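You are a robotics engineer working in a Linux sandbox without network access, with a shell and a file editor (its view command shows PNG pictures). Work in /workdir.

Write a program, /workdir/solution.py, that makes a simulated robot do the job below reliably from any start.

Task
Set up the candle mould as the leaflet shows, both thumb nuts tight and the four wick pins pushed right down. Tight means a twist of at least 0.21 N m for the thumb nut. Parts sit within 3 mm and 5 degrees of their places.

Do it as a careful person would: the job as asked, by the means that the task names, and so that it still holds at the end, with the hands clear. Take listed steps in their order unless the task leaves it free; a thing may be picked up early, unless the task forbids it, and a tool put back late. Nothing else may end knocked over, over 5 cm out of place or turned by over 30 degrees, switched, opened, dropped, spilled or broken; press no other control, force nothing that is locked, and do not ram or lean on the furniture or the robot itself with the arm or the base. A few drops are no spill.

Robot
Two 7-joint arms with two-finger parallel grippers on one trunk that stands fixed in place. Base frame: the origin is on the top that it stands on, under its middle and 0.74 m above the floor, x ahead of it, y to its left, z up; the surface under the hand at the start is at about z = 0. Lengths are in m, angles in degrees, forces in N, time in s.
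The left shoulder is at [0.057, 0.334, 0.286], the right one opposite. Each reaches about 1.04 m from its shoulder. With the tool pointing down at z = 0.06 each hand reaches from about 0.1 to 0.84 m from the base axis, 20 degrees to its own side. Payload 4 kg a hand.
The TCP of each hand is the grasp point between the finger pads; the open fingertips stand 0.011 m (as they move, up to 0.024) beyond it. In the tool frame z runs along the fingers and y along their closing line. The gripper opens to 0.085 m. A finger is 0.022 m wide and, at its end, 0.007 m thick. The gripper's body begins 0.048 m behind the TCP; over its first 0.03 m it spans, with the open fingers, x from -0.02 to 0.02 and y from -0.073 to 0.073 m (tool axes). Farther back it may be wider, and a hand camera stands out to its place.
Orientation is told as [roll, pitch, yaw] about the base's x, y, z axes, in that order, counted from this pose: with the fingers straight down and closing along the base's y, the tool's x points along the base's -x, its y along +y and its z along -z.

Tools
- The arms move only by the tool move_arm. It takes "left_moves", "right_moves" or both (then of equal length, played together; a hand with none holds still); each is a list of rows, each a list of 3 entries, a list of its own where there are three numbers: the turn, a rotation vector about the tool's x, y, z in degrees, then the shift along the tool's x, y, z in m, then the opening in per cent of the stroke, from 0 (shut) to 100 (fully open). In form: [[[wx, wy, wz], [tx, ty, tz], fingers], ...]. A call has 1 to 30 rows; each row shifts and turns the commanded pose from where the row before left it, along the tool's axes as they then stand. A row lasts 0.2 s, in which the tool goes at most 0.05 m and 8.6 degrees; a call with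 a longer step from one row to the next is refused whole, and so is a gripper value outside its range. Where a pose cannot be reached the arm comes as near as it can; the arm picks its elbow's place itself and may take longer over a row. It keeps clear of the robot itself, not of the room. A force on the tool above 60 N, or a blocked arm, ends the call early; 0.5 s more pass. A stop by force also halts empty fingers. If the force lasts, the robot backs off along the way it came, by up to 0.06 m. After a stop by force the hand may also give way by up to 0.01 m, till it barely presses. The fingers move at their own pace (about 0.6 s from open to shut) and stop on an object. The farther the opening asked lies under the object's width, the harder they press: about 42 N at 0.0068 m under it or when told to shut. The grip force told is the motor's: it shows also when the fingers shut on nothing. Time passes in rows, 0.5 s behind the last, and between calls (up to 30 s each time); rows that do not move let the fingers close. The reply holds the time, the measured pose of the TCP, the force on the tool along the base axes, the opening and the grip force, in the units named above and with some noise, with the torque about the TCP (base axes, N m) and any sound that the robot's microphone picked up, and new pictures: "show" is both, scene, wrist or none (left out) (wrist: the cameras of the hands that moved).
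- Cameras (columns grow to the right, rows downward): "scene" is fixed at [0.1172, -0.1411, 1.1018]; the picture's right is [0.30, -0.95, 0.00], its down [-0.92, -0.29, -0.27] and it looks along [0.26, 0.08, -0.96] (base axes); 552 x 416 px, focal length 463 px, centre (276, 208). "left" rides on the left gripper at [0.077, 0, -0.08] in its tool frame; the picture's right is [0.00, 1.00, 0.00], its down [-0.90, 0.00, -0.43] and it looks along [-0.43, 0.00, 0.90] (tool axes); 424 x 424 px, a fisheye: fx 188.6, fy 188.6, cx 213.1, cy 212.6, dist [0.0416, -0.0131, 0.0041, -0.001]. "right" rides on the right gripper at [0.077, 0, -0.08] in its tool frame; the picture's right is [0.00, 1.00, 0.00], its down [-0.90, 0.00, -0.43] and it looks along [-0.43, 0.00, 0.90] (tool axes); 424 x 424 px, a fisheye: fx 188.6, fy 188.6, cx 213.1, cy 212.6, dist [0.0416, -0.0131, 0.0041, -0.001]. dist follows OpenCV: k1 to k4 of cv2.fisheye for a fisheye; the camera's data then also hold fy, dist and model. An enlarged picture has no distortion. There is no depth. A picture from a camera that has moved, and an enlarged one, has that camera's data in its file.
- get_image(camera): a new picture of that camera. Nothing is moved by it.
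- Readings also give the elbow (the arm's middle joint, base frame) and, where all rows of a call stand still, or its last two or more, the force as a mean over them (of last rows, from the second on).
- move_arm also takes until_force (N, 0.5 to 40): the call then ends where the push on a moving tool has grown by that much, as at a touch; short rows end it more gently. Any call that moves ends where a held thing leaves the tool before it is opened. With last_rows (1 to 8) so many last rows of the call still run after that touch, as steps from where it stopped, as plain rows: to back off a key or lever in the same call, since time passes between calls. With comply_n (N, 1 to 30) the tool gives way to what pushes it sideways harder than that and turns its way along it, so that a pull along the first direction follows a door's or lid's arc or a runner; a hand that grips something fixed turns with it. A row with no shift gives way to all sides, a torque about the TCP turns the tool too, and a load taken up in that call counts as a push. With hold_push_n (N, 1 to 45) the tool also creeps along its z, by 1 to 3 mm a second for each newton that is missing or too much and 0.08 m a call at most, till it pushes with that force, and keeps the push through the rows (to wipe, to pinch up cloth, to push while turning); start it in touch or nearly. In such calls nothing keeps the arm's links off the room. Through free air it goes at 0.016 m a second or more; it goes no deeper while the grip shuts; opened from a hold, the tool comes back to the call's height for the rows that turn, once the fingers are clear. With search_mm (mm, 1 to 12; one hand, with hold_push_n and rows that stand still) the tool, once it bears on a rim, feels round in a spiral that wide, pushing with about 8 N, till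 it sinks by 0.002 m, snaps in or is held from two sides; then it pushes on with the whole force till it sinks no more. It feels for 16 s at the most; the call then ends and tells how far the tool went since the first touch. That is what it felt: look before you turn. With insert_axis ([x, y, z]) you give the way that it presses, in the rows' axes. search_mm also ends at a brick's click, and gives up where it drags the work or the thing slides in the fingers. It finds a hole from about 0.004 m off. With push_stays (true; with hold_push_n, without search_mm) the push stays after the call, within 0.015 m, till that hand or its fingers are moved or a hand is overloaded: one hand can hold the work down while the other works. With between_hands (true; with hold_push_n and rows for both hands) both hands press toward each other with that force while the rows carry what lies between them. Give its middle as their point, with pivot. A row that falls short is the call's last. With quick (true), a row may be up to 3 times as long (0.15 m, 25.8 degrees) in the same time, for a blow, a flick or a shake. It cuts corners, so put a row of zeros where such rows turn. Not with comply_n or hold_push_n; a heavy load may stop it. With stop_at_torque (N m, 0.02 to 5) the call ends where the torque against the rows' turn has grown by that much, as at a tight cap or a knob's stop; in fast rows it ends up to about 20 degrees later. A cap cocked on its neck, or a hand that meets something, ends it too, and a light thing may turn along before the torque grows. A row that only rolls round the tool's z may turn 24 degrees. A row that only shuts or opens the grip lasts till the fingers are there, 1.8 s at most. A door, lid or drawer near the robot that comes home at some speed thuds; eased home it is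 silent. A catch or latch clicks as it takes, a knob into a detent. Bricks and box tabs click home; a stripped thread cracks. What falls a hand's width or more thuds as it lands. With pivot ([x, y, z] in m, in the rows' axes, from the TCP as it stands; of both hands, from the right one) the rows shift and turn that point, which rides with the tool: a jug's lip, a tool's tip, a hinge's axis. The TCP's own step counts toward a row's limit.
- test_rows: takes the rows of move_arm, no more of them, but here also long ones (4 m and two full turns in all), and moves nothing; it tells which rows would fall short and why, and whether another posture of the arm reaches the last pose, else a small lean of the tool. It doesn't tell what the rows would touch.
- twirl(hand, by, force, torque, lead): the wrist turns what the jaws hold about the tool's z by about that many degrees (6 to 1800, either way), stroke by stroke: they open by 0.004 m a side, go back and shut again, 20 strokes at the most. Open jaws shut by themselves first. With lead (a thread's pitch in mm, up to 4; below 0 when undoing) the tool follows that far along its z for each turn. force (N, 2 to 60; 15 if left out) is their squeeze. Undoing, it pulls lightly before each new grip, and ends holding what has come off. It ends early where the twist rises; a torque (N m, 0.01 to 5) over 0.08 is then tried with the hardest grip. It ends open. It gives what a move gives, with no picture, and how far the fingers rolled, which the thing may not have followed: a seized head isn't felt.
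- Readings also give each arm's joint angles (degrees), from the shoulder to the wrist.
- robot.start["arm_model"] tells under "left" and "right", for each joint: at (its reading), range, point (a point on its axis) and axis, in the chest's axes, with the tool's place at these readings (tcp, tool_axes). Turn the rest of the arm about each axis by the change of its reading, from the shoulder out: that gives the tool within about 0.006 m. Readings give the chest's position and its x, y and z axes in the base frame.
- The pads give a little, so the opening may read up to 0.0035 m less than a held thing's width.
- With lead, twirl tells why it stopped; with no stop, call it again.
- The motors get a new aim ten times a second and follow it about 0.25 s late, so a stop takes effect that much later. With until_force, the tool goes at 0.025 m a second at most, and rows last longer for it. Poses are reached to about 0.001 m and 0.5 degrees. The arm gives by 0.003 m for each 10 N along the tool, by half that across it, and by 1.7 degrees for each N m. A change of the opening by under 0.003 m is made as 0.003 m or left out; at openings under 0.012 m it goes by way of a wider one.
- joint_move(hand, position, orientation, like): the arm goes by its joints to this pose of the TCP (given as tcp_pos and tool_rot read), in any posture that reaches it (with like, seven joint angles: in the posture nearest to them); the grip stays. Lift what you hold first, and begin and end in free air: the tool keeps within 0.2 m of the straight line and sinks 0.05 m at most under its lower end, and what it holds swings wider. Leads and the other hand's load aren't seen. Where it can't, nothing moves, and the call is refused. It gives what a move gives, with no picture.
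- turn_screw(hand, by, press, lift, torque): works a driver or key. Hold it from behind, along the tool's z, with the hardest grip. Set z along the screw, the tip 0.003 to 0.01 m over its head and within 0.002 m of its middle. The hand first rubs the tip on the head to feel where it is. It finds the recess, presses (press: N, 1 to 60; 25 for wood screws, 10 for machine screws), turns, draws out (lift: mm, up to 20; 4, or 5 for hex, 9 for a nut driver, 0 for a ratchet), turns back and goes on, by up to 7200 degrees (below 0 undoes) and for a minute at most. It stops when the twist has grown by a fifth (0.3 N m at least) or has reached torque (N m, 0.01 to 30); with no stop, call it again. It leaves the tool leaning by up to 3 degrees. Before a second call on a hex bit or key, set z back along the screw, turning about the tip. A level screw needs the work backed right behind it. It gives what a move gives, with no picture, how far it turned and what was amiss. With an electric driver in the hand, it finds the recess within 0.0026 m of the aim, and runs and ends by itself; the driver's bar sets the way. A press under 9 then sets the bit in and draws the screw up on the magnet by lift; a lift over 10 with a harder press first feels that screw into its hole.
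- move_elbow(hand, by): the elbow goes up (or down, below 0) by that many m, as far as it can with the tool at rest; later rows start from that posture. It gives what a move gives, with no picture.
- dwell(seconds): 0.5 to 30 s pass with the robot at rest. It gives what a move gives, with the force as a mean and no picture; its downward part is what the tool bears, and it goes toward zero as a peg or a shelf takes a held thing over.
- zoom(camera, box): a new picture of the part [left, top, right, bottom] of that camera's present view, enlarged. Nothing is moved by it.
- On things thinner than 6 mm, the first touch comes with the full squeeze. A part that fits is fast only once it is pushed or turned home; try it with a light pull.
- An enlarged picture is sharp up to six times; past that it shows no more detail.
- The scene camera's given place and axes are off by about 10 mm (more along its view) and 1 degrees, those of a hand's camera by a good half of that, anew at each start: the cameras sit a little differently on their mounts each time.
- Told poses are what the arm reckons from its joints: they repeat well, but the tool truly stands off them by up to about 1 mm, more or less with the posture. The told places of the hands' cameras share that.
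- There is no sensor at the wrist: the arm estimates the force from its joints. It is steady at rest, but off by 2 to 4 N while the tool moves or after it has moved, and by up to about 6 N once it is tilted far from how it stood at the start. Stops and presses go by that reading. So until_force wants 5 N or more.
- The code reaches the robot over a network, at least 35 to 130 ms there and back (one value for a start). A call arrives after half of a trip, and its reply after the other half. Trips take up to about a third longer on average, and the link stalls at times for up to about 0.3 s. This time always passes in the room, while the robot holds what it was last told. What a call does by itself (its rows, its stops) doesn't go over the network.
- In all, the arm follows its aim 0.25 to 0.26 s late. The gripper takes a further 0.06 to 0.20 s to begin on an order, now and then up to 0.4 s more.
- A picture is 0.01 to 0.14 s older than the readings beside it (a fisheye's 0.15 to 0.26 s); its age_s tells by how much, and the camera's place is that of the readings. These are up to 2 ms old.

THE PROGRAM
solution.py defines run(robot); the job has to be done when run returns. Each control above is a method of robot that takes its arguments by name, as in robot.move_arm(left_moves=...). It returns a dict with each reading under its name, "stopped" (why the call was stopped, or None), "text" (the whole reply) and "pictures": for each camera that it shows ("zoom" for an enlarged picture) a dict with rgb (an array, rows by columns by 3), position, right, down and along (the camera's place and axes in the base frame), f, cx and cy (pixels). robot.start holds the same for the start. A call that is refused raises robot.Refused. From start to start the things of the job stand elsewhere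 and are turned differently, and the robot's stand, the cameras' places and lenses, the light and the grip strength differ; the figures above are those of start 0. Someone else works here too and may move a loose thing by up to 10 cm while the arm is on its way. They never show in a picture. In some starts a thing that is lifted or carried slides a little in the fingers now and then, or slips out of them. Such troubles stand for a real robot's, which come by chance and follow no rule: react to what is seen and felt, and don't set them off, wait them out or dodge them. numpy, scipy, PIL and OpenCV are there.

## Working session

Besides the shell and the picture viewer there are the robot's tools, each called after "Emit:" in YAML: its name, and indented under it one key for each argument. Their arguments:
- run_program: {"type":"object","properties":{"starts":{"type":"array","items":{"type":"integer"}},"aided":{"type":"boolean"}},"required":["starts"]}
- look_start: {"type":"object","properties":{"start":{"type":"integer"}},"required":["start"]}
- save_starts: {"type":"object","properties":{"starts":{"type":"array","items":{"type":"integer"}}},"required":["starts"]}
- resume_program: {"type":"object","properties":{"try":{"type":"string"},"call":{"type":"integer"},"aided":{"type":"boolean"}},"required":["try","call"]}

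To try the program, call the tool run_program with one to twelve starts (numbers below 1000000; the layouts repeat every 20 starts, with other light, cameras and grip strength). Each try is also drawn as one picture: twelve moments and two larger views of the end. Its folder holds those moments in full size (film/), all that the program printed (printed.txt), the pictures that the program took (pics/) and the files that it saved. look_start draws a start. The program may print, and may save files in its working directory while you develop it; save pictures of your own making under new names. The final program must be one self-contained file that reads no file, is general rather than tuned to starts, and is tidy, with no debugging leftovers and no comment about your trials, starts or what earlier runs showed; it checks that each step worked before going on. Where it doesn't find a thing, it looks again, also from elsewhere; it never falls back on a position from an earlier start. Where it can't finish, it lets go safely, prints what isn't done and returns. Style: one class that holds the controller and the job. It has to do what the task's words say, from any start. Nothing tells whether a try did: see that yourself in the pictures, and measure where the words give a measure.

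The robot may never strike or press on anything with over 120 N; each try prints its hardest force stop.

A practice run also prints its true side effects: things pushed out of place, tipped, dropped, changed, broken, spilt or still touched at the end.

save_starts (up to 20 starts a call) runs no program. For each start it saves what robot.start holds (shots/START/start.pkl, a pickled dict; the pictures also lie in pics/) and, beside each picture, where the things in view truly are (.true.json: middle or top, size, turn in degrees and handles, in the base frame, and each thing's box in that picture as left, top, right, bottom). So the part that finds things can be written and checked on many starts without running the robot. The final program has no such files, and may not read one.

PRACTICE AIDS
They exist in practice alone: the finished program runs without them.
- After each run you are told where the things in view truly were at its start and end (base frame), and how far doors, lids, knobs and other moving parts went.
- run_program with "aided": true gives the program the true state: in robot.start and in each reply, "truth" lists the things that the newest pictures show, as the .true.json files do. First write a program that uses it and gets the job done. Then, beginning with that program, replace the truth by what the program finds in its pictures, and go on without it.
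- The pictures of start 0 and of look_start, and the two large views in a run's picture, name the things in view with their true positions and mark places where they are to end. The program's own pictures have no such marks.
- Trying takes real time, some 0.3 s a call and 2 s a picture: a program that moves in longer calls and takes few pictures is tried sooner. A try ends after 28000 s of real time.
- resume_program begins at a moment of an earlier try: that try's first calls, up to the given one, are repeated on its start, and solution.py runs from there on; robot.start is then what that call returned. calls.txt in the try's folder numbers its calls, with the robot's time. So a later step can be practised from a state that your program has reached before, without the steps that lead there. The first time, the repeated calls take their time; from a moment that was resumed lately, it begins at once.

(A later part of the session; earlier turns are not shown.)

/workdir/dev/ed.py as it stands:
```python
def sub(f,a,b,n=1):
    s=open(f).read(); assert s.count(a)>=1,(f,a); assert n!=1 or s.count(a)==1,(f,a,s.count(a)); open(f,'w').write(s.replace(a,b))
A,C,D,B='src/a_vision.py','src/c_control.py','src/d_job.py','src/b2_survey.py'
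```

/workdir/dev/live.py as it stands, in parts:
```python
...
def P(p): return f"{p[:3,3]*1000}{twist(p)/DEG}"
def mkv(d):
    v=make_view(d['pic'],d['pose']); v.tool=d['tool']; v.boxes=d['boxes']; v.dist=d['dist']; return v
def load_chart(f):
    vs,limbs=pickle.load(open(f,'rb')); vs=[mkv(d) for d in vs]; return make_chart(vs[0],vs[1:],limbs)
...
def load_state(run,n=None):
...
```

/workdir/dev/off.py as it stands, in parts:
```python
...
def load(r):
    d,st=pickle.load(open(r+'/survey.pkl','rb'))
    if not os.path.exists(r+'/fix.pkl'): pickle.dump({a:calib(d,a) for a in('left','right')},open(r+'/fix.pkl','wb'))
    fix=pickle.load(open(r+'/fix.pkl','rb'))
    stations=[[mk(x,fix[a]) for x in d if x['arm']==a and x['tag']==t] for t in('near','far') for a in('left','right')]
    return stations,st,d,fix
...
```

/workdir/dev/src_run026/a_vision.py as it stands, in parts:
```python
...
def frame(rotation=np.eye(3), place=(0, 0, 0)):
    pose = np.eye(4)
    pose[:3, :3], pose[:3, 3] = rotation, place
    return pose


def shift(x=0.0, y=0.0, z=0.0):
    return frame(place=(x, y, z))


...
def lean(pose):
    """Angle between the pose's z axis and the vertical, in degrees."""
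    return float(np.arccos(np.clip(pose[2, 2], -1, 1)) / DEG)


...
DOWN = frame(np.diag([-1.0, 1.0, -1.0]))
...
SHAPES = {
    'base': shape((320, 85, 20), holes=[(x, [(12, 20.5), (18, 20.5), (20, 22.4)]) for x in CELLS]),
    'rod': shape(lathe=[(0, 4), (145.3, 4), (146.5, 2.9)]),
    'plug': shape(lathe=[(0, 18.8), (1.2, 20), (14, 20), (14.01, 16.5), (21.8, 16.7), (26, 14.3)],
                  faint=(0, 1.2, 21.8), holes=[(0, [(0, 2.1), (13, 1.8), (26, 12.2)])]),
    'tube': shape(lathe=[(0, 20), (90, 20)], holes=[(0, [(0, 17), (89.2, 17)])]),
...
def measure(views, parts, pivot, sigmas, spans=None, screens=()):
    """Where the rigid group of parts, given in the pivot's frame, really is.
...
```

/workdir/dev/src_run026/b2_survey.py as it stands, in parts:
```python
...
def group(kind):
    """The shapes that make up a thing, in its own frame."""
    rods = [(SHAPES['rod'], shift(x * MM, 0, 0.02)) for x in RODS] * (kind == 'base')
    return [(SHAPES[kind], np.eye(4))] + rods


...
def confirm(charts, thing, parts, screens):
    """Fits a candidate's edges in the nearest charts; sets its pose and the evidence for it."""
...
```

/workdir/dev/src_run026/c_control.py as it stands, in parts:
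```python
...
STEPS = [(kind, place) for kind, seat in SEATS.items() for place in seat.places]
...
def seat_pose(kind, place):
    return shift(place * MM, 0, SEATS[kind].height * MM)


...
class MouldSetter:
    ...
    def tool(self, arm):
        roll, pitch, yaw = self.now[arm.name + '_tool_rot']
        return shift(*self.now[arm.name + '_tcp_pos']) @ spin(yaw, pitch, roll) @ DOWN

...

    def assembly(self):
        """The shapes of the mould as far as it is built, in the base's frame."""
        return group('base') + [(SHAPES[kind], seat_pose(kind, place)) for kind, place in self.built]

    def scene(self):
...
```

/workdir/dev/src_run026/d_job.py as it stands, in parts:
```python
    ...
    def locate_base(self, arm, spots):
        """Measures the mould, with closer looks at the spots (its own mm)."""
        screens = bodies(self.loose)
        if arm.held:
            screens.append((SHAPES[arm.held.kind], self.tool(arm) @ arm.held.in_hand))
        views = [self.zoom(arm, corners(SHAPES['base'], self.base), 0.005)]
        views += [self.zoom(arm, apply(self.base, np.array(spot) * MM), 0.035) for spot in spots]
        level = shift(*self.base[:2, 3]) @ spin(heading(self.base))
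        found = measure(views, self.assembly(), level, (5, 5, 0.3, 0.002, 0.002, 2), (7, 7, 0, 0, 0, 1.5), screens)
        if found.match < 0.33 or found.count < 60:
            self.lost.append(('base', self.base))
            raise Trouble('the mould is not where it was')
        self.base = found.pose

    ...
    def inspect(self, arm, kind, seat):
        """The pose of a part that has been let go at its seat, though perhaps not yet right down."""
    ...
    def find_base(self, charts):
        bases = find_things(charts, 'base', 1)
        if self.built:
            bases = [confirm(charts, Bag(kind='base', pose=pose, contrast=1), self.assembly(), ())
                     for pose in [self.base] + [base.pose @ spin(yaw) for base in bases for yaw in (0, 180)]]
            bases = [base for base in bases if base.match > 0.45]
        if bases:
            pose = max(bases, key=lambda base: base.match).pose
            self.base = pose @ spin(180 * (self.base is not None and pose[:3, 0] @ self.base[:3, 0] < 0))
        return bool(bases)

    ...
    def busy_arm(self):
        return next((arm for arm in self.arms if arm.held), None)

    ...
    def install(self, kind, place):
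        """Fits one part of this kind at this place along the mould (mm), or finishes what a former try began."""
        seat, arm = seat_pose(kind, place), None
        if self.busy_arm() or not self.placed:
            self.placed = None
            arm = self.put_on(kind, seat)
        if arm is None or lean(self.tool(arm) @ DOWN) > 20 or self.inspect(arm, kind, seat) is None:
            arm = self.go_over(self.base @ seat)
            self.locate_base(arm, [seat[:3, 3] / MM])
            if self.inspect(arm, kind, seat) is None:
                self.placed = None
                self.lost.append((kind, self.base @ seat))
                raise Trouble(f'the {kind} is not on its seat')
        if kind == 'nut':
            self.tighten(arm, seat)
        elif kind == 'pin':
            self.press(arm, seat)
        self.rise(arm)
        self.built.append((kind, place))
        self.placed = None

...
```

```bash
cd /workdir; python - <<'E'
exec(open('dev/ed.py').read())
sub(C,'''    def assembly(self):
        """The shapes of the mould as far as it is built, in the base's frame."""
        return group('base') + [(SHAPES[kind], seat_pose(kind, place)) for kind, place in self.built]
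''','''    def assembly(self, further=0):
        """The shapes of the mould as far as it is built, or so many steps further, in the base's frame."""
        return group('base') + [(SHAPES[kind], seat_pose(kind, place)) for kind, place in STEPS[:len(self.built) + further]]

    def stages(self):
        """What the mould may look like, since a part that was let go on it may or may not be there."""
        return [self.assembly()] + [self.assembly(1)] * bool(self.placed and not self.busy_arm())
''')
sub(D,'''        found = measure(views, self.assembly(), level, (5, 5, 0.3, 0.002, 0.002, 2), (7, 7, 0, 0, 0, 1.5), screens)
''','''        found = max((measure(views, parts, level, (5, 5, 0.3, 0.002, 0.002, 2), spans, screens)
                     for parts in self.stages() for spans in ((7, 7, 0, 0, 0, 1.5), None)), key=lambda fitted: fitted.match)
''')
sub(D,'''            bases = [confirm(charts, Bag(kind='base', pose=pose, contrast=1), self.assembly(), ())
''','''            bases = [confirm(charts, Bag(kind='base', pose=pose, contrast=1), parts, ()) for parts in self.stages()
''')
sub(D,'''        if arm is None or lean(self.tool(arm) @ DOWN) > 20 or self.inspect(arm, kind, seat) is None:
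''','''        if arm is None or lean(self.tool(arm) @ DOWN) > 25 or self.inspect(arm, kind, seat) is None:
''')
E
cat > dev/t46.py <<'E'
exec(open('/workdir/dev/live.py').read())
# locate_base: search vs no search, with/without the placed part
for f in sorted(glob.glob('runs/02[46]_*/f*.pkl')):
    views,parts,pivot,pose,screens=pickle.load(open(f,'rb'))
    if parts[0][0]!='base': continue
    V=[mkv(d) for d in views]; pa=[(SHAPES[k],p) for k,p in parts]; sc=[(SHAPES[k],p) for k,p in screens]
    out=[]
    variants=[pa]+([pa+[(SHAPES['plate'],seat_pose('plate',0))]] if '232' in f and int(f[-8:-4])>400 else [])
    for q in variants:
        for spans in ((7,7,0,0,0,1.5),None):
            r=measure(V,q,pivot,(5,5,.3,.002,.002,2),spans,sc); out.append((r.match,r.count,(inv(pivot)@r.pose)[:2,3]*1000))
    if len(out)>2 or abs(out[0][0]-out[1][0])>.06 or out[0][0]<.55 or norm(out[0][2]-out[1][2])>.6: print(f[5:],len(parts),*[f'{m:.2f}/{n}{d}' for m,n,d in out],flush=True)
E
time python dev/t46.py
```

```text
024_start201/f0175.pkl 6 0.63/517[ 0.6 -1.9] 0.29/237[ 0.1 -0.4]
024_start201/f0262.pkl 8 0.52/597[0.4 0. ] 0.52/597[0.4 0. ]
024_start201/f0265.pkl 8 0.53/340[-1.2 -0.1] 0.51/323[ 0.1 -0.1]
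024_start201/f0298.pkl 9 0.59/247[-1.2  0.3] 0.74/299[-0.2  0.3]
024_start201/f0326.pkl 10 0.54/671[ 0.7 -0.1] 0.56/704[ 0.6 -0.1]
024_start201/f0547.pkl 16 0.50/536[-0.8 -1.4] 0.49/538[-0.8 -1.4]
024_start203/f0264.pkl 9 0.56/280[-1.  -0.2] 0.60/285[-0.  -0.1]
024_start203/f0291.pkl 10 0.50/641[ 1.3 -0.3] 0.48/610[ 0.9 -0.3]
024_start203/f0294.pkl 10 0.67/445[-1. -0.] 0.59/376[0.7 0.6]
024_start203/f0401.pkl 11 0.63/357[0.8 0.9] 0.54/302[-0.3  0.2]
024_start203/f0525.pkl 15 0.66/610[ 0.2 -0.8] 0.72/618[ 0.1 -0.8]
024_start204/f0251.pkl 7 0.69/797[0.1 1.3] 0.33/385[0.5 0. ]
024_start204/f0287.pkl 8 0.40/447[-0.1 -0.8] 0.40/447[-0.1 -0.8]
024_start204/f0290.pkl 8 0.47/245[0.4 0. ] 0.47/245[ 0.4 -0.2]
024_start204/f0347.pkl 10 0.53/659[-0.3 -0.2] 0.53/659[-0.3 -0.2]
024_start204/f0350.pkl 10 0.46/253[ 0.9 -0.5] 0.48/259[0.9 0.2]
024_start204/f0365.pkl 10 0.36/367[-0.9 -0. ] 0.37/368[-0.9 -0. ]
024_start204/f0386.pkl 11 0.61/304[-0.   0.6] 0.50/256[-0.4  0.7]
024_start204/f0570.pkl 15 0.49/455[-0.5 -0. ] 0.48/480[-0.5  0.1]
024_start207/f0226.pkl 7 0.62/655[-0.  -0.9] 0.41/440[ 0.2 -0.3]
024_start207/f0260.pkl 8 0.69/371[-1.3 -0.3] 0.69/367[-0.5 -0.4]
024_start210/f0273.pkl 8 0.55/667[-0.4 -0.7] 0.54/664[-0.4 -0.7]
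024_start210/f0276.pkl 8 0.54/371[ 0.5 -0.1] 0.54/371[ 0.5 -0.1]
024_start210/f0304.pkl 9 0.50/648[0.5 0.3] 0.55/704[0.6 0.2]
024_start210/f0342.pkl 10 0.62/742[-0.5  1.3] 0.50/602[-0.4  0.6]
024_start210/f0345.pkl 10 0.47/303[ 0.6 -0.9] 0.47/303[ 0.6 -0.9]
024_start211/f0282.pkl 8 0.53/702[-1.6  0.3] 0.53/705[-1.6  0.2]
024_start211/f0285.pkl 8 0.49/325[ 0.6 -0. ] 0.51/357[ 0.3 -0.1]
024_start211/f0519.pkl 15 0.46/459[ 0.1 -2.4] 0.46/459[ 0.1 -2.4]
024_start211/f0564.pkl 16 0.60/578[1.2 2.3] 0.32/318[1.8 1.1]
024_start214/f0285.pkl 9 0.54/755[0.  0.8] 0.53/724[0.  0.8]
026_start220/f0293.pkl 8 0.54/394[-0.8 -0.3] 0.58/417[ 0.1 -0.1]
026_start228/f0609.pkl 15 0.50/488[ 0.2 -0.5] 0.51/488[ 0.2 -0.6]
026_start229/f0118.pkl 4 0.40/300[-1.4 -1.4] 0.68/510[-0.1  0.3]
026_start232/f0314.pkl 9 0.63/640[1.1 0.5] 0.65/651[0.5 0.5]
026_start232/f0405.pkl 11 0.17/183[ 1.1 -1. ] 0.19/203[-0.3 -0.7] 0.85/786[-0.2 -0.7] 0.86/843[-0.2 -0.7]
026_start232/f0538.pkl 11 0.29/323[-0.4 -0.2] 0.29/323[-0.4 -0.2] 0.93/944[-0.4 -0.3] 0.93/944[-0.4 -0.3]
026_start232/f0671.pkl 11 0.29/324[-0.1 -0. ] 0.29/324[-0.1 -0. ] 0.90/915[-0.2 -0.2] 0.90/915[-0.2 -0.2]
026_start232/f0804.pkl 11 0.21/207[-0.2  0. ] 0.21/207[-0.2  0. ] 0.92/831[-0.2 -0.1] 0.92/831[-0.2 -0.1]
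026_start232/f0937.pkl 11 0.25/274[ 1.  -0.4] 0.29/322[-0.2 -0.4] 0.92/921[-0.2 -0.5] 0.92/933[-0.2 -0.5]
026_start232/f1070.pkl 11 0.30/339[ 0.2 -0.1] 0.30/339[ 0.2 -0.1] 0.91/917[ 0.1 -0.2] 0.91/917[ 0.1 -0.2]
026_start232/f1203.pkl 11 0.16/151[ 1.2 -0.6] 0.20/193[-0.1 -0.2] 0.93/805[-0.2 -0.3] 0.92/799[-0.2 -0.3]
026_start232/f1336.pkl 11 0.24/273[ 1.1 -0. ] 0.28/309[ 0.1 -0.1] 0.90/904[ 0.1 -0.3] 0.90/904[ 0.1 -0.3]
026_start232/f1469.pkl 11 0.18/176[ 1.2 -0. ] 0.28/318[-0.  0.] 0.91/928[-0.1 -0.2] 0.91/928[-0.1 -0.2]
026_start232/f1602.pkl 11 0.30/326[-0.1 -0.3] 0.30/326[-0.1 -0.3] 0.92/944[-0.1 -0.4] 0.92/944[-0.1 -0.4]
026_start232/f1735.pkl 11 0.25/280[ 0.9 -0.2] 0.29/324[ 0.1 -0.2] 0.90/917[-0.  -0.4] 0.90/917[-0.  -0.4]
026_start232/f1868.pkl 11 0.29/319[-0.  0.] 0.29/319[-0.  0.] 0.92/919[-0.  -0.1] 0.92/919[-0.  -0.1]
026_start232/f2001.pkl 11 0.30/337[-0.2 -0.1] 0.30/337[-0.2 -0.1] 0.90/919[-0.2 -0.3] 0.90/919[-0.2 -0.3]
026_start232/f2134.pkl 11 0.30/326[ 0.3 -0.1] 0.30/328[ 0.2 -0.1] 0.91/935[ 0.2 -0.2] 0.91/920[ 0.2 -0.2]
026_start233/f0346.pkl 10 0.65/387[2.2 0.1] 0.41/236[-0.9  0.2]
026_start236/f0444.pkl 10 0.49/613[-0.4  0.1] 0.49/613[-0.4  0.1]
026_start236/f0447.pkl 10 0.51/367[ 0.7 -0.3] 0.52/367[ 0.7 -0.3]
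026_start238/f0401.pkl 9 0.54/336[ 0.1 -0.2] 0.55/345[-0.1 -0.2]
026_start238/f0453.pkl 10 0.52/523[-0.  -0.6] 0.53/520[-0.  -0.6]
026_start238/f0646.pkl 16 0.56/558[0.8 1.4] 0.30/284[ 0.8 -0. ]
026_start239/f0144.pkl 5 0.63/264[ 1.9 -0.3] 0.78/321[ 0.7 -0.2]
026_start239/f0255.pkl 8 0.52/583[-0.5  0.6] 0.55/605[-0.3  0.6]
026_start239/f0323.pkl 10 0.52/640[ 0.3 -0.2] 0.52/640[ 0.3 -0.2]
026_start239/f0326.pkl 10 0.52/374[-0.4  0.2] 0.52/374[-0.4  0.2]
026_start239/f0361.pkl 11 0.69/411[-0.8 -2.5] 0.59/347[-0.6 -0.1]
026_start239/f0494.pkl 15 0.66/770[-2.5 -0.7] 0.47/554[-1.  -0.5]
real	1m13.484s
user	1m30.163s
sys	0m1.049s
```

```bash
cd /workdir; grep -n "def confirm" -A28 src/b2_survey.py; grep -n "def find_things" -A32 src/b2_survey.py; ls runs/026_start232/state* | head -14; ls runs/026_start232/chart* | head -22 | tr '\n' ' '
```

```text
170:def confirm(charts, thing, parts, screens):
171-    """Fits a candidate's edges in the nearest charts; sets its pose and the evidence for it."""
172-    look, long = LOOKS[thing.kind], SHAPES[thing.kind].lathe is None
173-    thing.pose = at_height(thing.pose, look.foot * MM)
174-    spots = apply(at_height(thing.pose, look.height * MM), np.outer((0, -0.1, 0.1) if long else (0,), (1, 0, 0)))
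175-    sigmas = {'plate': (8, 8, 6, 8, 2, 5), 'bar': (8, 8, 6, 0.3, 1, 5),
176-              'base': (8, 8, 0.3, 0.002, 0.002, 5)}.get(thing.kind, (5, 5, 0.3, 0.1, 0.1, 0.01))
177-    fits = []
178-    for chart in sorted(charts, key=lambda chart: norm(chart.eye - spots[0])):
179-        tiles = [tile for tile in chart.tiles if in_sight(tile, spots).any()]
180-        shown = raised(chart, chart.seen, look.height * MM)[tuple(map_cells(spots).T)].any()
181-        if tiles and shown and len(fits) < 3:
182-            tiles.sort(key=lambda tile: abs(project(tile, spots) - len(tile.rgb) / 2).max())
183-            found = thing
184-            for spans in ((28, 14, 0, 0, 0, 10), (5, 4, 0, 0, 0, 1.5)) if long else ((6, 6, 0, 0, 0, 0),):
185-                found = measure(tiles[:3 if long else 1], parts, found.pose, sigmas, spans, screens)
186-            fits.append(found)
187-    fits = sorted([found for found in fits if found.count >= 8], key=lambda found: -found.match)[:2]
188-    fits = [found for found in fits if apart(found.pose, fits[0].pose) < 0.007]
189-    if fits:
190-        pose = frame(fits[0].pose[:3, :3], np.mean([found.pose[:3, 3] for found in fits], axis=0))
191-        thing.pose = shift(z=max(0, -underside(thing.kind, pose))) @ pose
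192-    thing.match = np.mean([found.match for found in fits]) if fits else 0.0 if long or thing.kind == 'pin' else 0.5
193-    thing.evidence = min(1, thing.contrast / look.full) + thing.match
194-    return thing
195-
196-
197-def overlaps(thing, other):
198-    """Tells whether the thing's middle lies within the other one's outline."""
208:def find_things(charts, kind, count, known=()):
209-    """Up to count things of this kind that stand or lie as they are laid out, apart from the known ones."""
210-    finder = long_candidates if SHAPES[kind].lathe is None else round_candidates
211-    candidates = [confirm(charts, thing, group(kind), bodies(known)) for thing in finder(charts, kind)
212-                  if not any(overlaps(thing, other) for other in known)]
213-    found = []
214-    for thing in candidates:
215-        thing.askew = False
216-        if kind == 'pin' and not in_rack(thing, [other for other in [*candidates, *known] if other.kind == kind]):
217-            thing.evidence -= 0.5
218-    for thing in sorted(candidates, key=lambda thing: -thing.evidence):
219-        if thing.evidence > (1.7 if kind == 'nut' else 1.2) and not any(overlaps(thing, other) for other in found):
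220-            found.append(thing)
221-    return found[:count]
222-
223-
224-def tipped(kind, slopes, step):
225-    """Poses of a turned part that touches the table, tipped by the slopes, at turns of step degrees."""
226-    poses = [spin(yaw, slope) for slope in slopes
227-             for yaw in range(0, 180 if kind in REVERSIBLE and slope == 90 else 360, step)]
228-    return [shift(z=-underside(kind, pose)) @ pose for pose in poses]
229-
230-
231-def lying_poses(kind, step):
232-    return tipped(kind, {'plug': (90, 112), 'pin': (87.8,)}.get(kind, (90,)), step)
233-
234-
235-def is_racked(thing):
236-    return thing.kind == 'pin' and not thing.askew and lean(thing.pose) < 20
237-
238-
239-def leeway(thing):
240-    """By how much a turned part's height (mm), its two tilts and its turn may differ from what is known."""
runs/026_start232/state0072.pkl
runs/026_start232/state0103.pkl
runs/026_start232/state0113.pkl
runs/026_start232/state0171.pkl
runs/026_start232/state0201.pkl
runs/026_start232/state0237.pkl
runs/026_start232/state0268.pkl
runs/026_start232/state0299.pkl
runs/026_start232/state0332.pkl
runs/026_start232/state0366.pkl
runs/026_start232/state0406.pkl
runs/026_start232/state0539.pkl
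runs/026_start232/state0672.pkl
runs/026_start232/state0805.pkl
runs/026_start232/chart0031.pkl runs/026_start232/chart0038.pkl runs/026_start232/chart0050.pkl runs/026_start232/chart0062.pkl runs/026_start232/chart0072.pkl runs/026_start232/chart0127.pkl runs/026_start232/chart0137.pkl runs/026_start232/chart0416.pkl runs/026_start232/chart0429.pkl runs/026_start232/chart0439.pkl runs/026_start232/chart0453.pkl runs/026_start232/chart0463.pkl runs/026_start232/chart0476.pkl runs/026_start232/chart0489.pkl runs/026_start232/chart0502.pkl runs/026_start232/chart0512.pkl runs/026_start232/chart0524.pkl runs/026_start232/chart0534.pkl runs/026_start232/chart0549.pkl runs/026_start232/chart0562.pkl runs/026_start232/chart0572.pkl runs/026_start232/chart0586.pkl 
```

```bash
cd /workdir; cat > dev/t47.py <<'E'
exec(open('/workdir/dev/live.py').read())
s=load_state('026_start232',406); print(s.placed,len(s.built),P(s.base))
C=[]
_c=confirm
def confirm(charts,thing,parts,screens):
    r=_c(charts,thing,parts,screens); print('  ',len(parts),round(r.match,2),P(r.pose)); return r
for n in (416,429,439):
    C.append(load_chart(f'runs/026_start232/chart{n:04d}.pkl'))
    if len(C)>1: print(s.find_base(C),P(s.base))
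# as if the mould had been moved: the old place is 6 cm off
s.base=shift(.05,-.03)@s.base; print(s.find_base(C),P(s.base))
E
time python dev/t47.py; for s in 236 238 228; do echo == $s; grep -n "^!!\|SEEK\|thud" runs/026_start$s/log.txt | cut -c1-230; done
```

```text
plate 8 [364.3 -69.3  -0.2][-0.  0. 95.]
   3 0.42 [365.1 -69.3   0.1][-0.  -0.  95.6]
   3 0.13 [352.   27.6   0. ][-0.   0.  64.8]
   3 0.19 [ 460.7 -276.7    0. ][ -0.  -0. 142.]
   11 0.4 [364.2 -68.9   0. ][-0.   0.  95.6]
   11 0.39 [364.2 -68.8   0. ][-0.  -0.  95.6]
   11 0.39 [364.2 -68.7   0. ][  0.   -0.  -84.4]
   12 0.84 [363.6 -68.8   0. ][-0.   0.  95.1]
   12 0.84 [363.6 -68.8   0. ][ 0.   0.  95.1]
   12 0.85 [363.6 -68.8   0. ][ -0.    0.  -84.9]
True [363.6 -68.8   0. ][ 0.   0.  95.1]
   3 0.42 [363.2 -67.1   0. ][ 0.  -0.  94.9]
   11 0.4 [364.2 -68.9   0. ][ 0.   0.  95.6]
   11 0.4 [364.2 -68.8   0. ][ 0.  -0.  95.6]
   11 0.4 [364.2 -68.9   0. ][  0.    0.  -84.4]
   12 0.84 [363.5 -68.7   0. ][ 0.   0.  95.1]
   12 0.84 [363.5 -68.7   0. ][ 0.   0.  95.1]
   12 0.85 [363.5 -68.7   0. ][ -0.    0.  -84.9]
True [363.5 -68.7   0. ][ 0.   0.  95.1]
   3 0.42 [363.2 -67.1   0. ][ 0.  -0.  94.9]
   11 0.31 [420.4 -79.4   0. ][ 0.   0.  95.2]
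   11 0.4 [364.2 -68.8   0. ][ 0.  -0.  95.6]
   11 0.4 [364.2 -68.9   0. ][  0.    0.  -84.4]
   12 0.36 [420.  -91.4   0. ][ 0.   0.  95.3]
   12 0.84 [363.5 -68.7   0. ][ 0.   0.  95.1]
   12 0.85 [363.5 -68.7   0. ][ -0.    0.  -84.9]
True [363.5 -68.7   0. ][ 0.   0.  95.1]
== 236
207:      #268 t433 move_ l until=9 [384.3 393.8 206.1] [   0.1  -15.1 -100.3] F[-1.5 -0.4  0.6] T[  1 -46   2] w0.0 g30 stopped in row 3 (left hand): the held thing left the tool heard: thud
208:!! set_down: RuntimeError the plug has slipped out
209:!! take: RuntimeError the plug has slipped out
210:!! install: RuntimeError the plug has slipped out
213:  SEEK plug [384.3 393.8  12. ]
== 238
136:!! fetch: RuntimeError the plug is not where it was
137:!! take: RuntimeError the plug is not where it was
138:!! install: RuntimeError the plug is not where it was
141:  SEEK plug [150.8 284.2  12.7]
195:      #254 t395 move_ l until=9 [352.3 146.5 218. ] [ 0.1  0.1 41.5] F[0.5 0.5 0.6] T[  5 -11  19] w0.0 g20 stopped in row 3 (left hand): the held thing left the tool heard: thud
196:!! aim: RuntimeError the plug has slipped out
197:!! install: RuntimeError the plug has slipped out
287:      #340 t526 joint r  [293.5 285.2 290.8] [  0.4  14.2 -77.5] F[ 2.5 -2.5 -0.1] T[ 24  30 -15] w0.0 g21 stopped (right hand): the held thing left the tool heard: thud
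288:!! travel: RuntimeError the tube has slipped out
289:!! aim: RuntimeError the tube has slipped out
290:!! install: RuntimeError the tube has slipped out
291:  SEEK tube [293.5 285.2  12. ]
== 228
35:!! fetch: RuntimeError the hand cannot get at the plug
36:!! take: RuntimeError the hand cannot get at the plug
37:!! install: RuntimeError the hand cannot get at the plug
84:!! fetch: RuntimeError the plug is not where it was
85:!! take: RuntimeError the plug is not where it was
86:!! install: RuntimeError the plug is not where it was
89:  SEEK plug [379.3 304.2  12.6]
414:!! travel: RuntimeError the left arm refuses the way
415:!! fetch: RuntimeError the left arm refuses the way
416:!! take: RuntimeError the left arm refuses the way
417:!! install: RuntimeError the left arm refuses the way
436:!! travel: RuntimeError the left arm refuses the way
437:!! fetch: RuntimeError the left arm refuses the way
438:!! take: RuntimeError the left arm refuses the way
439:!! install: RuntimeError the left arm refuses the way
481:!! fetch: RuntimeError the bar has slipped out
482:!! take: RuntimeError the bar has slipped out
483:!! install: RuntimeError the bar has slipped out
486:  SEEK bar [469.7  53.1  12. ]
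507:!! take: RuntimeError the bar is not where it was
508:!! install: RuntimeError the bar is not where it was
511:  SEEK bar [501.8 333.5   4.4]
real	0m23.752s
user	0m38.660s
sys	0m1.099s
```

```bash
cd /workdir; sed -n '22,46p' runs/026_start228/log.txt | cut -c1-230 | grep -v "dwell"; echo ...; sed -n '396,545p' runs/026_start228/log.txt | cut -c1-250 | grep -v "dwell"
```

```text
  take_stock 12s 4 charts base [373.9  82.1   0. ][-0.   0.  94.3] pla[220.3  85.1]1.96 bar[466.5  50.9]1.88 pin[ 441.6 -230.9]1.82 pin[ 441.6 -308.4]1.78 pin[ 441.8 -192. ]1.78 pin[ 441.5 -269.4]1.77 tub[316.9 397.9]1.90 tub[235.
      #64 t75 joint l  [ 50.5 593.3 420.5] [  -0.3    0.1 -178.7] F[1.1 0.5 0.4] T[ 0 19 14] w85.0 g0 
      #66 t80 joint r  [ 327.5 -414.9  420.9] [   0.     0.  -109.9] F[-1.2 -0.7 -1.9] T[ 33  -6 -12] w85.0 g0 
      #67 t83 joint r  [ 250.8 -102.7  419.9] [  0.1  -0.3 -43.9] F[ 0.9  0.3 -1.8] T[17 25 -8] w85.0 g0 
      #69 t85 move_ r  [ 251.1 -103.   419.9] [  0.1  -0.3 -44. ] F[ 0.9  0.3 -1.8] T[17 24 -8] w85.0 g0 
  take_stock 2s 5 charts base [373.9  82.1   0. ][-0.   0.  94.3] pla[220.3  85.1]1.96 bar[466.5  50.9]1.88 pin[ 441.6 -230.9]1.82 pin[ 441.6 -308.4]1.78 pin[ 441.8 -192. ]1.78 pin[ 441.5 -269.4]1.77 tub[316.9 397.9]1.90 tub[235.7
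  choose 1s right cost 5.6 pick 0.0 put 5.0 w33 tilt 0 plug at [183.8 279.8   0. ] lean 0
      #77 t91 move_ r  [ 251.1 -103.   419.8] [  0.1  -0.3 -44. ] F[ 0.9  0.2 -1.8] T[18 24 -8] w45.2 g0 
      #78 t95 joint r  [183.8 280.1 225.3] [  0.   0. -80.] F[-0.1  0.6 -1.3] T[-18  31   0] w45.2 g0 
    fit locate plug #80 [-0.1  0.6 -0.2][ 0. -0. -0.] m0.88 n305
      #81 t97 move_ r  [183.9 280.  225.1] [  0.    0.1 -80. ] F[-0.1  0.7 -1.2] T[-18  31   0] w45.2 g0 
      #82 t100 move_ r until=9 [183.7 280.1 165.9] [  0.   0. -80.] F[ 0.6 -0.8  1.2] T[ 6 24  3] w45.2 g0 
    fit locate plug #83 [ 0.1 -0.7 -0.3][ 0. -0. -0.] m0.91 n292
!! fetch: RuntimeError the hand cannot get at the plug
!! take: RuntimeError the hand cannot get at the plug
!! install: RuntimeError the hand cannot get at the plug
      #84 t102 move_ r  [183.7 280.3 185.8] [  0.    0.1 -80. ] F[-0.4  0.8 -1.2] T[-7 10 -7] w45.2 g0 
      #85 t102 move_ r  [183.6 279.9 224.9] [  0.   -0.1 -80. ] F[-0.6  0.9 -2.6] T[-2 -3 -3] w45.2 g0 
  choose 1s right cost 5.7 pick 0.0 put 5.0 w33 tilt 0 plug at [183.8 279.8  -0.5] lean 0
      #86 t104 move_ r  [183.7 280.  224.7] [  0.   -0.1 -80. ] F[-0.8  1.3 -2.2] T[-10   1  -4] w45.2 g0 
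      #87 t107 joint r  [168.7 182.4 320.7] [  -0.1    0.2 -116. ] F[-0.5  0.2 -2. ] T[-4  3  1] w45.2 g0 
      #88 t110 joint r  [184.3 280.  225.2] [  -0.1    0.  -149.8] F[ 1.3 -0.2  0.4] T[-3 27 -5] w45.2 g0 
    fit locate plug #90 [ 0.2  0.2 -0.1][ 0. -0. -0.] m0.92 n315
      #91 t112 move_ r  [183.9 279.8 225.3] [  -0.1    0.  -150.3] F[ 1.2 -1.  -0.6] T[ 4 25 -2] w45.2 g0 
      #92 t119 move_ r until=9 [184.3 279.2  61.9] [   0.3   -0.1 -149.9] F[-0.7  1.4 -1.1] T[-1  9  3] w45.2 g0 
...
  install 1s =========== spacer -137.5 done at call 436, t 618, real 702 cpu 61
  choose 0s left cost 3.1 pick 1.0 put 0.0 w20 tilt 0 spacer at [ 175.7 -302.8    0. ] lean 0
      #437 t619 move_ l  [ 51.1 593.5 419.8] [  -0.2   -0.1 -178.8] F[ 0.7 -0.6 -0.4] T[-5 16 10] w32.0 g0 
      #438 t623 joint r  [ 388.  -475.7  331.9] [  -0.3    0.  -117.3] F[ 0.3  0.3 -1.1] T[ 0 42 -7] w29.3 g0 
      #439 t626 joint r  [  69.1 -594.4  419.9] [   0.     0.  -178.5] F[-0.5 -0.6 -0.8] T[ 15  17 -19] w29.3 g0 
      #441 t632 joint l  [532.9 376.  372.2] [ -1.1  -0.2 175.6] F[ 0.6 -1.5 -1.1] T[11 27 -7] w32.0 g0 
      #442 t635 joint l  [513.5 -13.6 309.5] [ -0.8   0.2 173.1] F[-0.2 -1.5 -0.2] T[14  2  9] w32.0 g0 
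      REFUSED joint_move it found no way there; nothing moved
      #443 t637 joint l  [ 379.1 -189.3  269.3] [ -0.4   0.3 171.7] F[ 0.2 -0.3  0.3] T[14 -2  4] w32.0 g0 
      REFUSED joint_move it found no way there; nothing moved
      #444 t640 joint l  [270.2  -7.5 320.7] [  0.3   0.1 172.7] F[-0.1 -1.6  0.4] T[ 4 -1  3] w32.0 g0 
      REFUSED joint_move it found no way there; nothing moved
      #445 t642 joint l  [ 253.5 -169.5  294.1] [ -0.1  -0.2 171.7] F[ 1.3  0.  -1.2] T[ 3 35 14] w32.0 g0 
      REFUSED joint_move it found no way there; nothing moved
      #446 t644 joint l  [ 221.9 -242.4  263.7] [ -0.1  -0.1 171.2] F[-0.6  0.2  0.4] T[4 3 3] w32.0 g0 
      REFUSED joint_move it found no way there; nothing moved
      #447 t645 joint l  [ 201.4 -274.8  245. ] [ -0.2  -0.2 170.7] F[ 1.2 -0.4 -0.4] T[ 2 43 21] w32.0 g0 
      REFUSED joint_move it found no way there; nothing moved
!! travel: RuntimeError the left arm refuses the way
!! fetch: RuntimeError the left arm refuses the way
!! take: RuntimeError the left arm refuses the way
!! install: RuntimeError the left arm refuses the way
  choose 0s left cost 1.6 pick 1.0 put 0.0 w20 tilt 0 spacer at [ 175.7 -302.8    0. ] lean 0
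      #448 t646 move_ l  [ 201.5 -274.8  245.2] [  0.   -0.2 170.7] F[ 1.  -0.5 -0.1] T[ 3 33 18] w32.0 g0 
      #449 t650 joint l  [ 92.  185.8 430.4] [  0.1   0.  178.6] F[ 0.7 -1.5 -1.1] T[17 18  4] w32.0 g0 
      REFUSED joint_move it found no way there; nothing moved
      #450 t653 joint l  [151.7 -80.  410.1] [  -0.2   -0.6 -170.8] F[0.2 0.  0.9] T[ 6  6 15] w32.0 g0 
      REFUSED joint_move it found no way there; nothing moved
      #451 t655 joint l  [ 170.9 -203.5  335.6] [  -0.2   -0.8 -165. ] F[ 1.3 -1.1  0.3] T[12 32 15] w32.0 g0 
      REFUSED joint_move it found no way there; nothing moved
      #452 t656 joint l  [ 176.1 -258.1  284.2] [  -0.2   -0.8 -162.2] F[ 0.2 -1.3 -0.1] T[18 14 14] w32.0 g0 
      REFUSED joint_move it found no way there; nothing moved
      #453 t660 joint l  [ 90.7 185.1 429.9] [   0.3    0.1 -160.6] F[ 0.9 -2.4 -0.7] T[39  4 25] w32.0 g0 
      REFUSED joint_move it found no way there; nothing moved
      #454 t663 joint l  [151.2 -80.8 409.5] [   0.1   -0.9 -160.4] F[-0.6 -0.5 -0.5] T[ 3 11  8] w32.0 g0 
      REFUSED joint_move it found no way there; nothing moved
      #455 t664 joint l  [ 171.1 -204.   335.8] [   0.    -1.4 -159.9] F[ 0.3 -1.  -1.2] T[-3 11 -5] w32.0 g0 
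      REFUSED joint_move it found no way there; nothing moved
      #456 t666 joint l  [ 175.3 -257.5  283.8] [   0.1   -0.9 -159.9] F[ 0.4  0.2 -0.5] T[-7 24  8] w32.0 g0 
      REFUSED joint_move it found no way there; nothing moved
!! travel: RuntimeError the left arm refuses the way
!! fetch: RuntimeError the left arm refuses the way
!! take: RuntimeError the left arm refuses the way
!! install: RuntimeError the left arm refuses the way
  choose 0s left cost 3.5 pick 0.0 put 0.0 w20 tilt -15 spacer at [ 175.7 -302.8    0. ] lean 0
      #457 t667 move_ l  [ 175.4 -257.4  284.1] [   0.1   -1.  -159.9] F[ 0.6  0.1 -0.7] T[ 3 26  7] w32.0 g0 
      #458 t669 joint l  [ 180.5 -298.9  225.2] [   0.2  -15.1 -139.9] F[ 0.3 -1.6 -0.9] T[23 19 -8] w32.0 g0 
    fit locate spacer #460 [-0.7  0.  -0.1][-0.  0. -0.] m0.90 n112
      #461 t671 move_ l  [ 179.4 -299.2  225. ] [  -0.3  -14.9 -139.9] F[ 0.7 -1.4 -0.6] T[27  9 14] w32.0 g0 
      #462 t678 move_ l until=9 [ 179.1 -299.2   60.1] [   0.1  -15.  -140. ] F[ 2.1 -0.3  1. ] T[ 7 38  9] w32.0 g0 
    fit locate spacer #463 [-0.1 -0.3 -0.6][0. 0. 0.] m0.99 n151
      #464 t681 move_ l until=9 [ 179.5 -298.8   29.5] [   0.1  -15.  -140. ] F[ 1.6 -1.   0.8] T[21 15 22] w32.0 g0 
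      #465 t682 move_ l  [ 179.5 -298.8   29.5] [   0.1  -15.  -140. ] F[ 1.5 -1.   0.9] T[22 16 21] w19.1 g34 
      #466 t683 move_ l  [ 180.  -299.    49.6] [   0.2  -15.  -140. ] F[ 2.  -2.4 -1. ] T[40 40 -5] w19.1 g34 
      #467 t685 move_ l  [ 179.5 -298.   229.3] [   0.1  -14.9 -140. ] F[ 0.9 -1.1 -1.6] T[ 9 22  8] w19.1 g34 
      #468 t689 joint l  [368.5 224.  230.4] [   0.   -15.1 -136.1] F[ 1.5 -3.7 -0.4] T[52 12  5] w19.1 g34 
    fit look_in_hand spacer #470 [ 0.1  0.  -0.1][ 0.1 -0.  -0. ] m0.85 n115
    fit locate_base base #471 [-0.2  1.3 -0.6][-0.   0.   0.1] m0.85 n1174
      #473 t693 move_ l until=9 [367.  222.8 204.1] [   0.   -15.1 -135.6] F[1.  0.  0.9] T[15 22 15] w19.1 g34 
    fit look_in_hand spacer #474 [ 0.  0. -0.][ 0.  0. -0.] m0.85 n115
      #475 t695 move_ l until=9 [367.3 222.8 198.6] [   0.   -15.1 -135.6] F[ 1.4 -0.9  0.2] T[ 7 21 12] w19.1 g34 
  line_up 0s spacer [ 0.4  0.  45.2]
      #476 t696 move_ l until=7 [366.3 222.3 190.6] [   0.2  -14.6 -135.7] F[ 0.7 -1.3 -0.7] T[35 28 15] w18.7 g34 
    fit look_in_hand spacer #477 [ 0.2  0.  -0.1][-0.1  0.   0. ] m0.89 n117
  engage 0s spacer nudge [-0.  0.  0.][-0.  0. -0.] at [-0.1 -0.2 37.2]
      #478 t699 move_ l until=7 [366.7 222.7 153.4] [   0.   -15.1 -136.1] F[ 1.7 -0.9  0.6] T[28 34  2] w18.7 g34 stopped in row 12 (left hand): TOUCH
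    fit look_in_hand spacer #479 [-0.1  0.   0.1][-0.1  0.   0. ] m0.86 n85
  lower 0s spacer[ 0.1 -0.   0. ][ 0.1 -0.  -0.3]
      #480 t700 move_ l  [366.7 222.7 153.4] [   0.   -15.1 -136.1] F[ 1.9 -1.1 -0.1] T[28 33  3] w28.9 g0 
      #481 t702 move_ l  [367.3 223.2 173.6] [   0.1  -15.  -136.1] F[ 1.6 -1.4 -1. ] T[ 4 21  4] w28.9 g0 
      #482 t703 move_ l  [366.6 222.9 225.2] [   0.   -15.  -136.1] F[ 1.3 -1.1 -0.5] T[10 35  5] w28.9 g0 
    fit inspect spacer #483 [ 0.2  0.  -0.1][ 0.1 -0.   0. ] m0.98 n118
  inspect 0s spacer [ 0.2  0.  -0.1][ 0.1 -0.   0. ]
  install 1s =========== spacer 137.5 done at call 483, t 703, real 779 cpu 64
  choose 0s left cost 4.1 pick 3.5 put 0.0 w20 tilt 0 bar at [466.5  50.9   9.6] lean 0
      #484 t704 move_ l  [366.6 222.9 225. ] [   0.   -15.1 -136.1] F[ 1.2 -1.1 -0.4] T[10 34  5] w31.6 g0 
      #485 t709 joint l  [471.3  51.4 225.4] [-14.   -0.1 -86.3] F[ 1.8 -1.2  0.1] T[27 38 -3] w31.6 g0 
    fit locate bar #487 [1.1 0.8 2.2][-0.  -0.3 -0.1] m0.87 n488
      #490 t711 move_ l  [470.3  52.  224. ] [-13.8   0.6 -86.4] F[ 1.3 -1.1 -1.3] T[21 55  0] w31.6 g0 
      #491 t719 move_ l until=9 [470.3  50.9  63.4] [-14.2   0.3 -86.3] F[ 1.5 -0.3  0.8] T[ 6 25 13] w31.6 g0 
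    fit locate bar #492 [-0.3  0.3 -0.7][-0.   0.4  0.1] m0.87 n315
      #495 t722 move_ l until=9 [470.2  52.3  35.6] [-14.   -0.2 -86.3] F[ 1.7 -0.6  0.3] T[ 1 24  2] w31.6 g0 
      #496 t723 move_ l  [470.1  52.3  36. ] [-13.9  -0.2 -86.3] F[ 1.3 -0.6  0.9] T[ 3 23 -1] w21.5 g34 
      #497 t724 move_ l  [470.9  52.5  56.1] [-14.   -0.2 -86.3] F[ 1.8  0.1 -5.9] T[ 9 40 19] w20.3 g34 
      #498 t725 move_ l  [469.7  53.1 148.3] [-14.   -0.2 -86.3] F[-0.1 -1.2 -1. ] T[18 11 19] w0.0 g27 stopped in row 4 (left hand): the held thing left the tool
!! fetch: RuntimeError the bar has slipped out
!! take: RuntimeError the bar has slipped out
!! install: RuntimeError the bar has slipped out
      #499 t726 move_ l  [469.5  53.3 168.5] [-14.   -0.2 -86.3] F[ 0.1 -1.2 -1.6] T[35 29  3] w0.0 g28 
      #500 t727 move_ l  [470.   53.1 225.9] [-13.9  -0.2 -86.4] F[ 1.  -1.3 -0.1] T[ 8 32  5] w0.0 g27 
  SEEK bar [469.7  53.1  12. ]
      #501 t739 joint l  [366.3 129.2 419.8] [ 0.1  0.  46.4] F[ 1.3 -1.2  0.1] T[17 18  5] w0.0 g27 
      #503 t741 move_ l  [366.3 129.1 419.7] [ 0.1  0.  46.4] F[ 1.3 -1.2  0.1] T[15 16  4] w84.6 g0 
      #511 t746 joint l  [334.1 484.6 422.7] [  0.1   0.  113.8] F[ 0.8 -1.2  0.5] T[14  4 11] w84.6 g0 
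      #512 t750 joint l  [ 50.8 594.  420.1] [   0.     0.2 -178.9] F[ 1.4 -0.6 -0.7] T[15 28  6] w84.6 g0 
      #514 t754 joint r  [ 365.6 -530.6  432.3] [  -0.4   -0.8 -111.1] F[-0.2  1.2 -0.2] T[ -8   7 -12] w29.3 g0 
      #515 t757 joint r  [ 492.8 -167.1  420. ] [ -0.3   0.  -43.6] F[-0.9  0.8 -1. ] T[ -6  22 -19] w29.3 g0 
      #517 t760 move_ r  [ 492.8 -167.6  420.2] [ -0.2   0.  -43.7] F[-0.9  0.8 -0.9] T[ -6  21 -19] w85.0 g0 
  seek 2s bar [469.7  53.1  12. ] missing 0
  choose 1s left DRAG bar cost 6.479632650388087 [524.8 -73.4  42. ][ -4.5 179.9  -0.7] by [-14.  279.7   0. ]
      #525 t765 move_ l  [ 51.1 594.1 420. ] [   0.     0.2 -178.9] F[ 1.6 -0.4 -0.3] T[13 32  4] w0.0 g25 
      #526 t768 joint r  [ 363.7 -533.1  433.3] [  -0.1    0.1 -111. ] F[0.9 1.6 0. ] T[  2  42 -16] w85.0 g0 
      #527 t771 joint r  [  69.4 -594.1  420.2] [  -0.1   -0.1 -178.8] F[-0.3  0.5 -2. ] T[ -3  11 -26] w85.0 g0 
      #529 t776 joint l  [473.7 523.7 363.2] [ 0.3 -0.7 92. ] F[-0.1 -0.3 -0.6] T[ 9 12  2] w0.0 g26 
      #530 t780 joint l  [524.5 -73.7 225.2] [-0.4 -0.2  3. ] F[ 0.9 -0.9 -0.1] T[12 21  8] w0.0 g26 
    fit locate bar #532 [ 2.9  2.7 -7.3][ 0.  -0.3 -0.7] m0.78 n716
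      #535 t789 move_ l until=9 [520.4 -71.5  53.4] [-0.5 -0.1  2.6] F[ 0.3 -0.6  0.7] T[-1 -4 18] w0.0 g25 
      #536 t793 move_ l until=6 [520.7 -71.1  33.7] [-0.6  0.2  2.9] F[-0.6 -1.7  0.1] T[32  6  3] w0.0 g26 stopped in row 15 (left hand): TOUCH
      #537 t794 move_ l hold_=10 [520.7 -71.1  33.5] [-0.5  0.2  2.9] F[-3.7  1.3  9.7] T[36  8  5] w0.0 g24 
      #538 t801 move_ l hold_=10 [508.6 208.5  33.5] [-0.8 -0.1  2.8] F[ 1.6 -2.   9.9] T[15 31 12] w0.0 g23 
      #539 t802 move_ l hold_=10 [508.7 208.4  33.5] [-0.7 -0.1  2.8] F[ 1.5 -1.9 10. ] T[14 31 12] w0.0 g24 
!! take: RuntimeError the bar is not where it was
!! install: RuntimeError the bar is not where it was
      #540 t803 move_ l  [506.  209.7  47.2] [-0.7 -0.1  2.8] F[ 0.4 -1.1  0. ] T[14 22 -2] w0.0 g26 
      #541 t805 move_ l  [509.9 208.1 225.5] [-0.6  0.3  2.8] F[ 0.9 -2.7 -0.2] T[52 10 -6] w0.0 g26 
  SEEK bar [501.8 333.5   4.4]
      #542 t807 joint l  [501.7 312.6 420.3] [ 0.2  0.  46.4] F[ 0.5 -1.5  0. ] T[22 14 -3] w0.0 g26 
      #544 t810 move_ l  [501.8 312.4 419.8] [ 0.2  0.  46.3] F[ 0.5 -1.5 -0.1] T[22 13 -2] w85.0 g0 
      #552 t813 joint l  [398.  450.6 420.1] [ 0.   0.  46.3] F[ 0.9 -1.6 -0.7] T[38 18 -2] w85.0 g0 
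      #554 t815 move_ l  [398.3 450.4 420.1] [ 0.1  0.  46.3] F[ 0.9 -1.6 -0.7] T[38 18 -2] w85.0 g0 
  seek 2s bar [501.8 333.5   4.4] missing 0
  choose 0s left cost 0.6 pick 0.0 put 0.0 w20 tilt 0 bar at [501.4 334.6   2. ] lean 0
      #562 t819 move_ l  [398.3 450.3 420. ] [ 0.1  0.  46.3] F[ 1.  -1.6 -0.7] T[38 19 -2] w31.6 g0 
      #563 t823 joint l  [501.3 334.4 224.9] [ 0.  -0.1 93.3] F[ 0.1 -1.  -0.7] T[18 13 19] w31.6 g0 
    fit locate bar #565 [-0.9 -0.7 -2.8][-0.   0.4 -0.5] m0.94 n824
      #568 t826 move_ l  [501.8 333.6 225.2] [ 0.  -0.1 92.8] F[ 1.  -2.1 -1.1] T[28 31 22] w31.6 g0 
      #569 t834 move_ l until=9 [502.2 333.9  48.1] [ 0.  -0.1 92.8] F[ 1.9 -0.3 -0.2] T[ 4 18 10] w31.6 g0 
    fit locate bar #570 [ 0.3 -0.4  0.1][-0. -0. -0.] m0.80 n435
      #573 t836 move_ l until=9 [503.2 333.9  25. ] [ 0.  -0.1 92.8] F[ 0.2 -0.8  0.7] T[ 0 10  3] w31.6 g0 
      #574 t837 move_ l  [502.8 333.9  24.9] [ 0.  -0.1 92.8] F[ 0.  -0.8  0.5] T[-10  10  10] w19.9 g34 
      #575 t838 move_ l  [503.  334.6  45.1] [ 0.  -0.1 92.8] F[ 1.1 -0.6 -5.5] T[19 38  9] w19.9 g34 
      #576 t840 move_ l  [502.5 333.6 226.2] [ 0.  -0.1 92.8] F[ 0.1 -1.  -5.3] T[20 19  7] w19.9 g34 
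      #577 t843 joint l  [472.3  88.5 245. ] [-0.1 -0.1 94.3] F[ 1.2 -1.2 -5.4] T[25 25 18] w19.9 g34 
    fit look_in_hand bar #579 [0.3 0.1 0.1][-0.  -0.1  0. ] m0.80 n146
    fit locate_base base #580 [ 0.4 -0.3 -0.4][-0.  -0.  -0.1] m0.76 n848
      #583 t846 move_ l  [372.5  82.5 222.5] [ 0.1  0.2 94.3] F[ 0.5 -0.2 -4.7] T[10 21  2] w19.9 g34 
      #584 t848 move_ l until=9 [373.4  81.4 200.1] [ 0.1  0.2 94.3] F[ 1.7  0.7 -4.7] T[-7 29 10] w19.9 g34 
    fit look_in_hand bar #585 [-0.   0.   0.1][-0.  0. -0.] m0.81 n158
      #586 t850 move_ l until=9 [373.   82.  194.7] [ 0.1  0.2 94.3] F[ 0.9 -0.5 -5.5] T[12  8  5] w19.9 g34 
  line_up 0s bar [ 0.3 -0.1 25.4 -0.3 -0.1 24.9]
      #587 t852 move_ l until=7 [373.   82.2 184.4] [-0.3 -0.1 93.9] F[ 2.5  0.  -5.5] T[-2 36 27] w19.9 g34 
    fit look_in_hand bar #588 [-0.1  0.  -0.2][ 0.  0. -0.] m0.83 n162
  engage 0s bar nudge [0. 0. 0.][-0. -0. -0.] at [-0.5  0.3 14.7  0.6  0.4 15.5]
      #589 t854 move_ l until=7 [373.2  82.1 169. ] [ 0.2 -0.1 93.8] F[ 0.8 -0.5 -2.5] T[18 19 15] w19.9 g34 stopped in row 7 (left hand): TOUCH
    fit look_in_hand bar #590 [-0.2  0.  -0.2][-0.  -0.2 -0. ] m0.90 n166
  lower 0s bar[ 0.5 -0.1 -0.1][ 0.2 -0.3 -0.3]
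      #591 t855 move_ l  [373.3  82.1 169.1] [ 0.1 -0.1 93.9] F[ 0.9 -0.6  0.6] T[12 19 18] w29.6 g0 
      #592 t856 move_ l  [373.3  82.1 189. ] [ 0.1 -0.1 93.8] F[ 0.4 -0.9 -1. ] T[15 15  5] w29.6 g0 
      #593 t857 move_ l  [373.2  82.  226. ] [ 0.1  0.  93.9] F[-1.  -0.6 -1.7] T[ 0 -7  6] w29.6 g0 
    fit inspect bar #594 [ 0.7  0.2 -0.1][-0. -0. -0.] m0.91 n97
```

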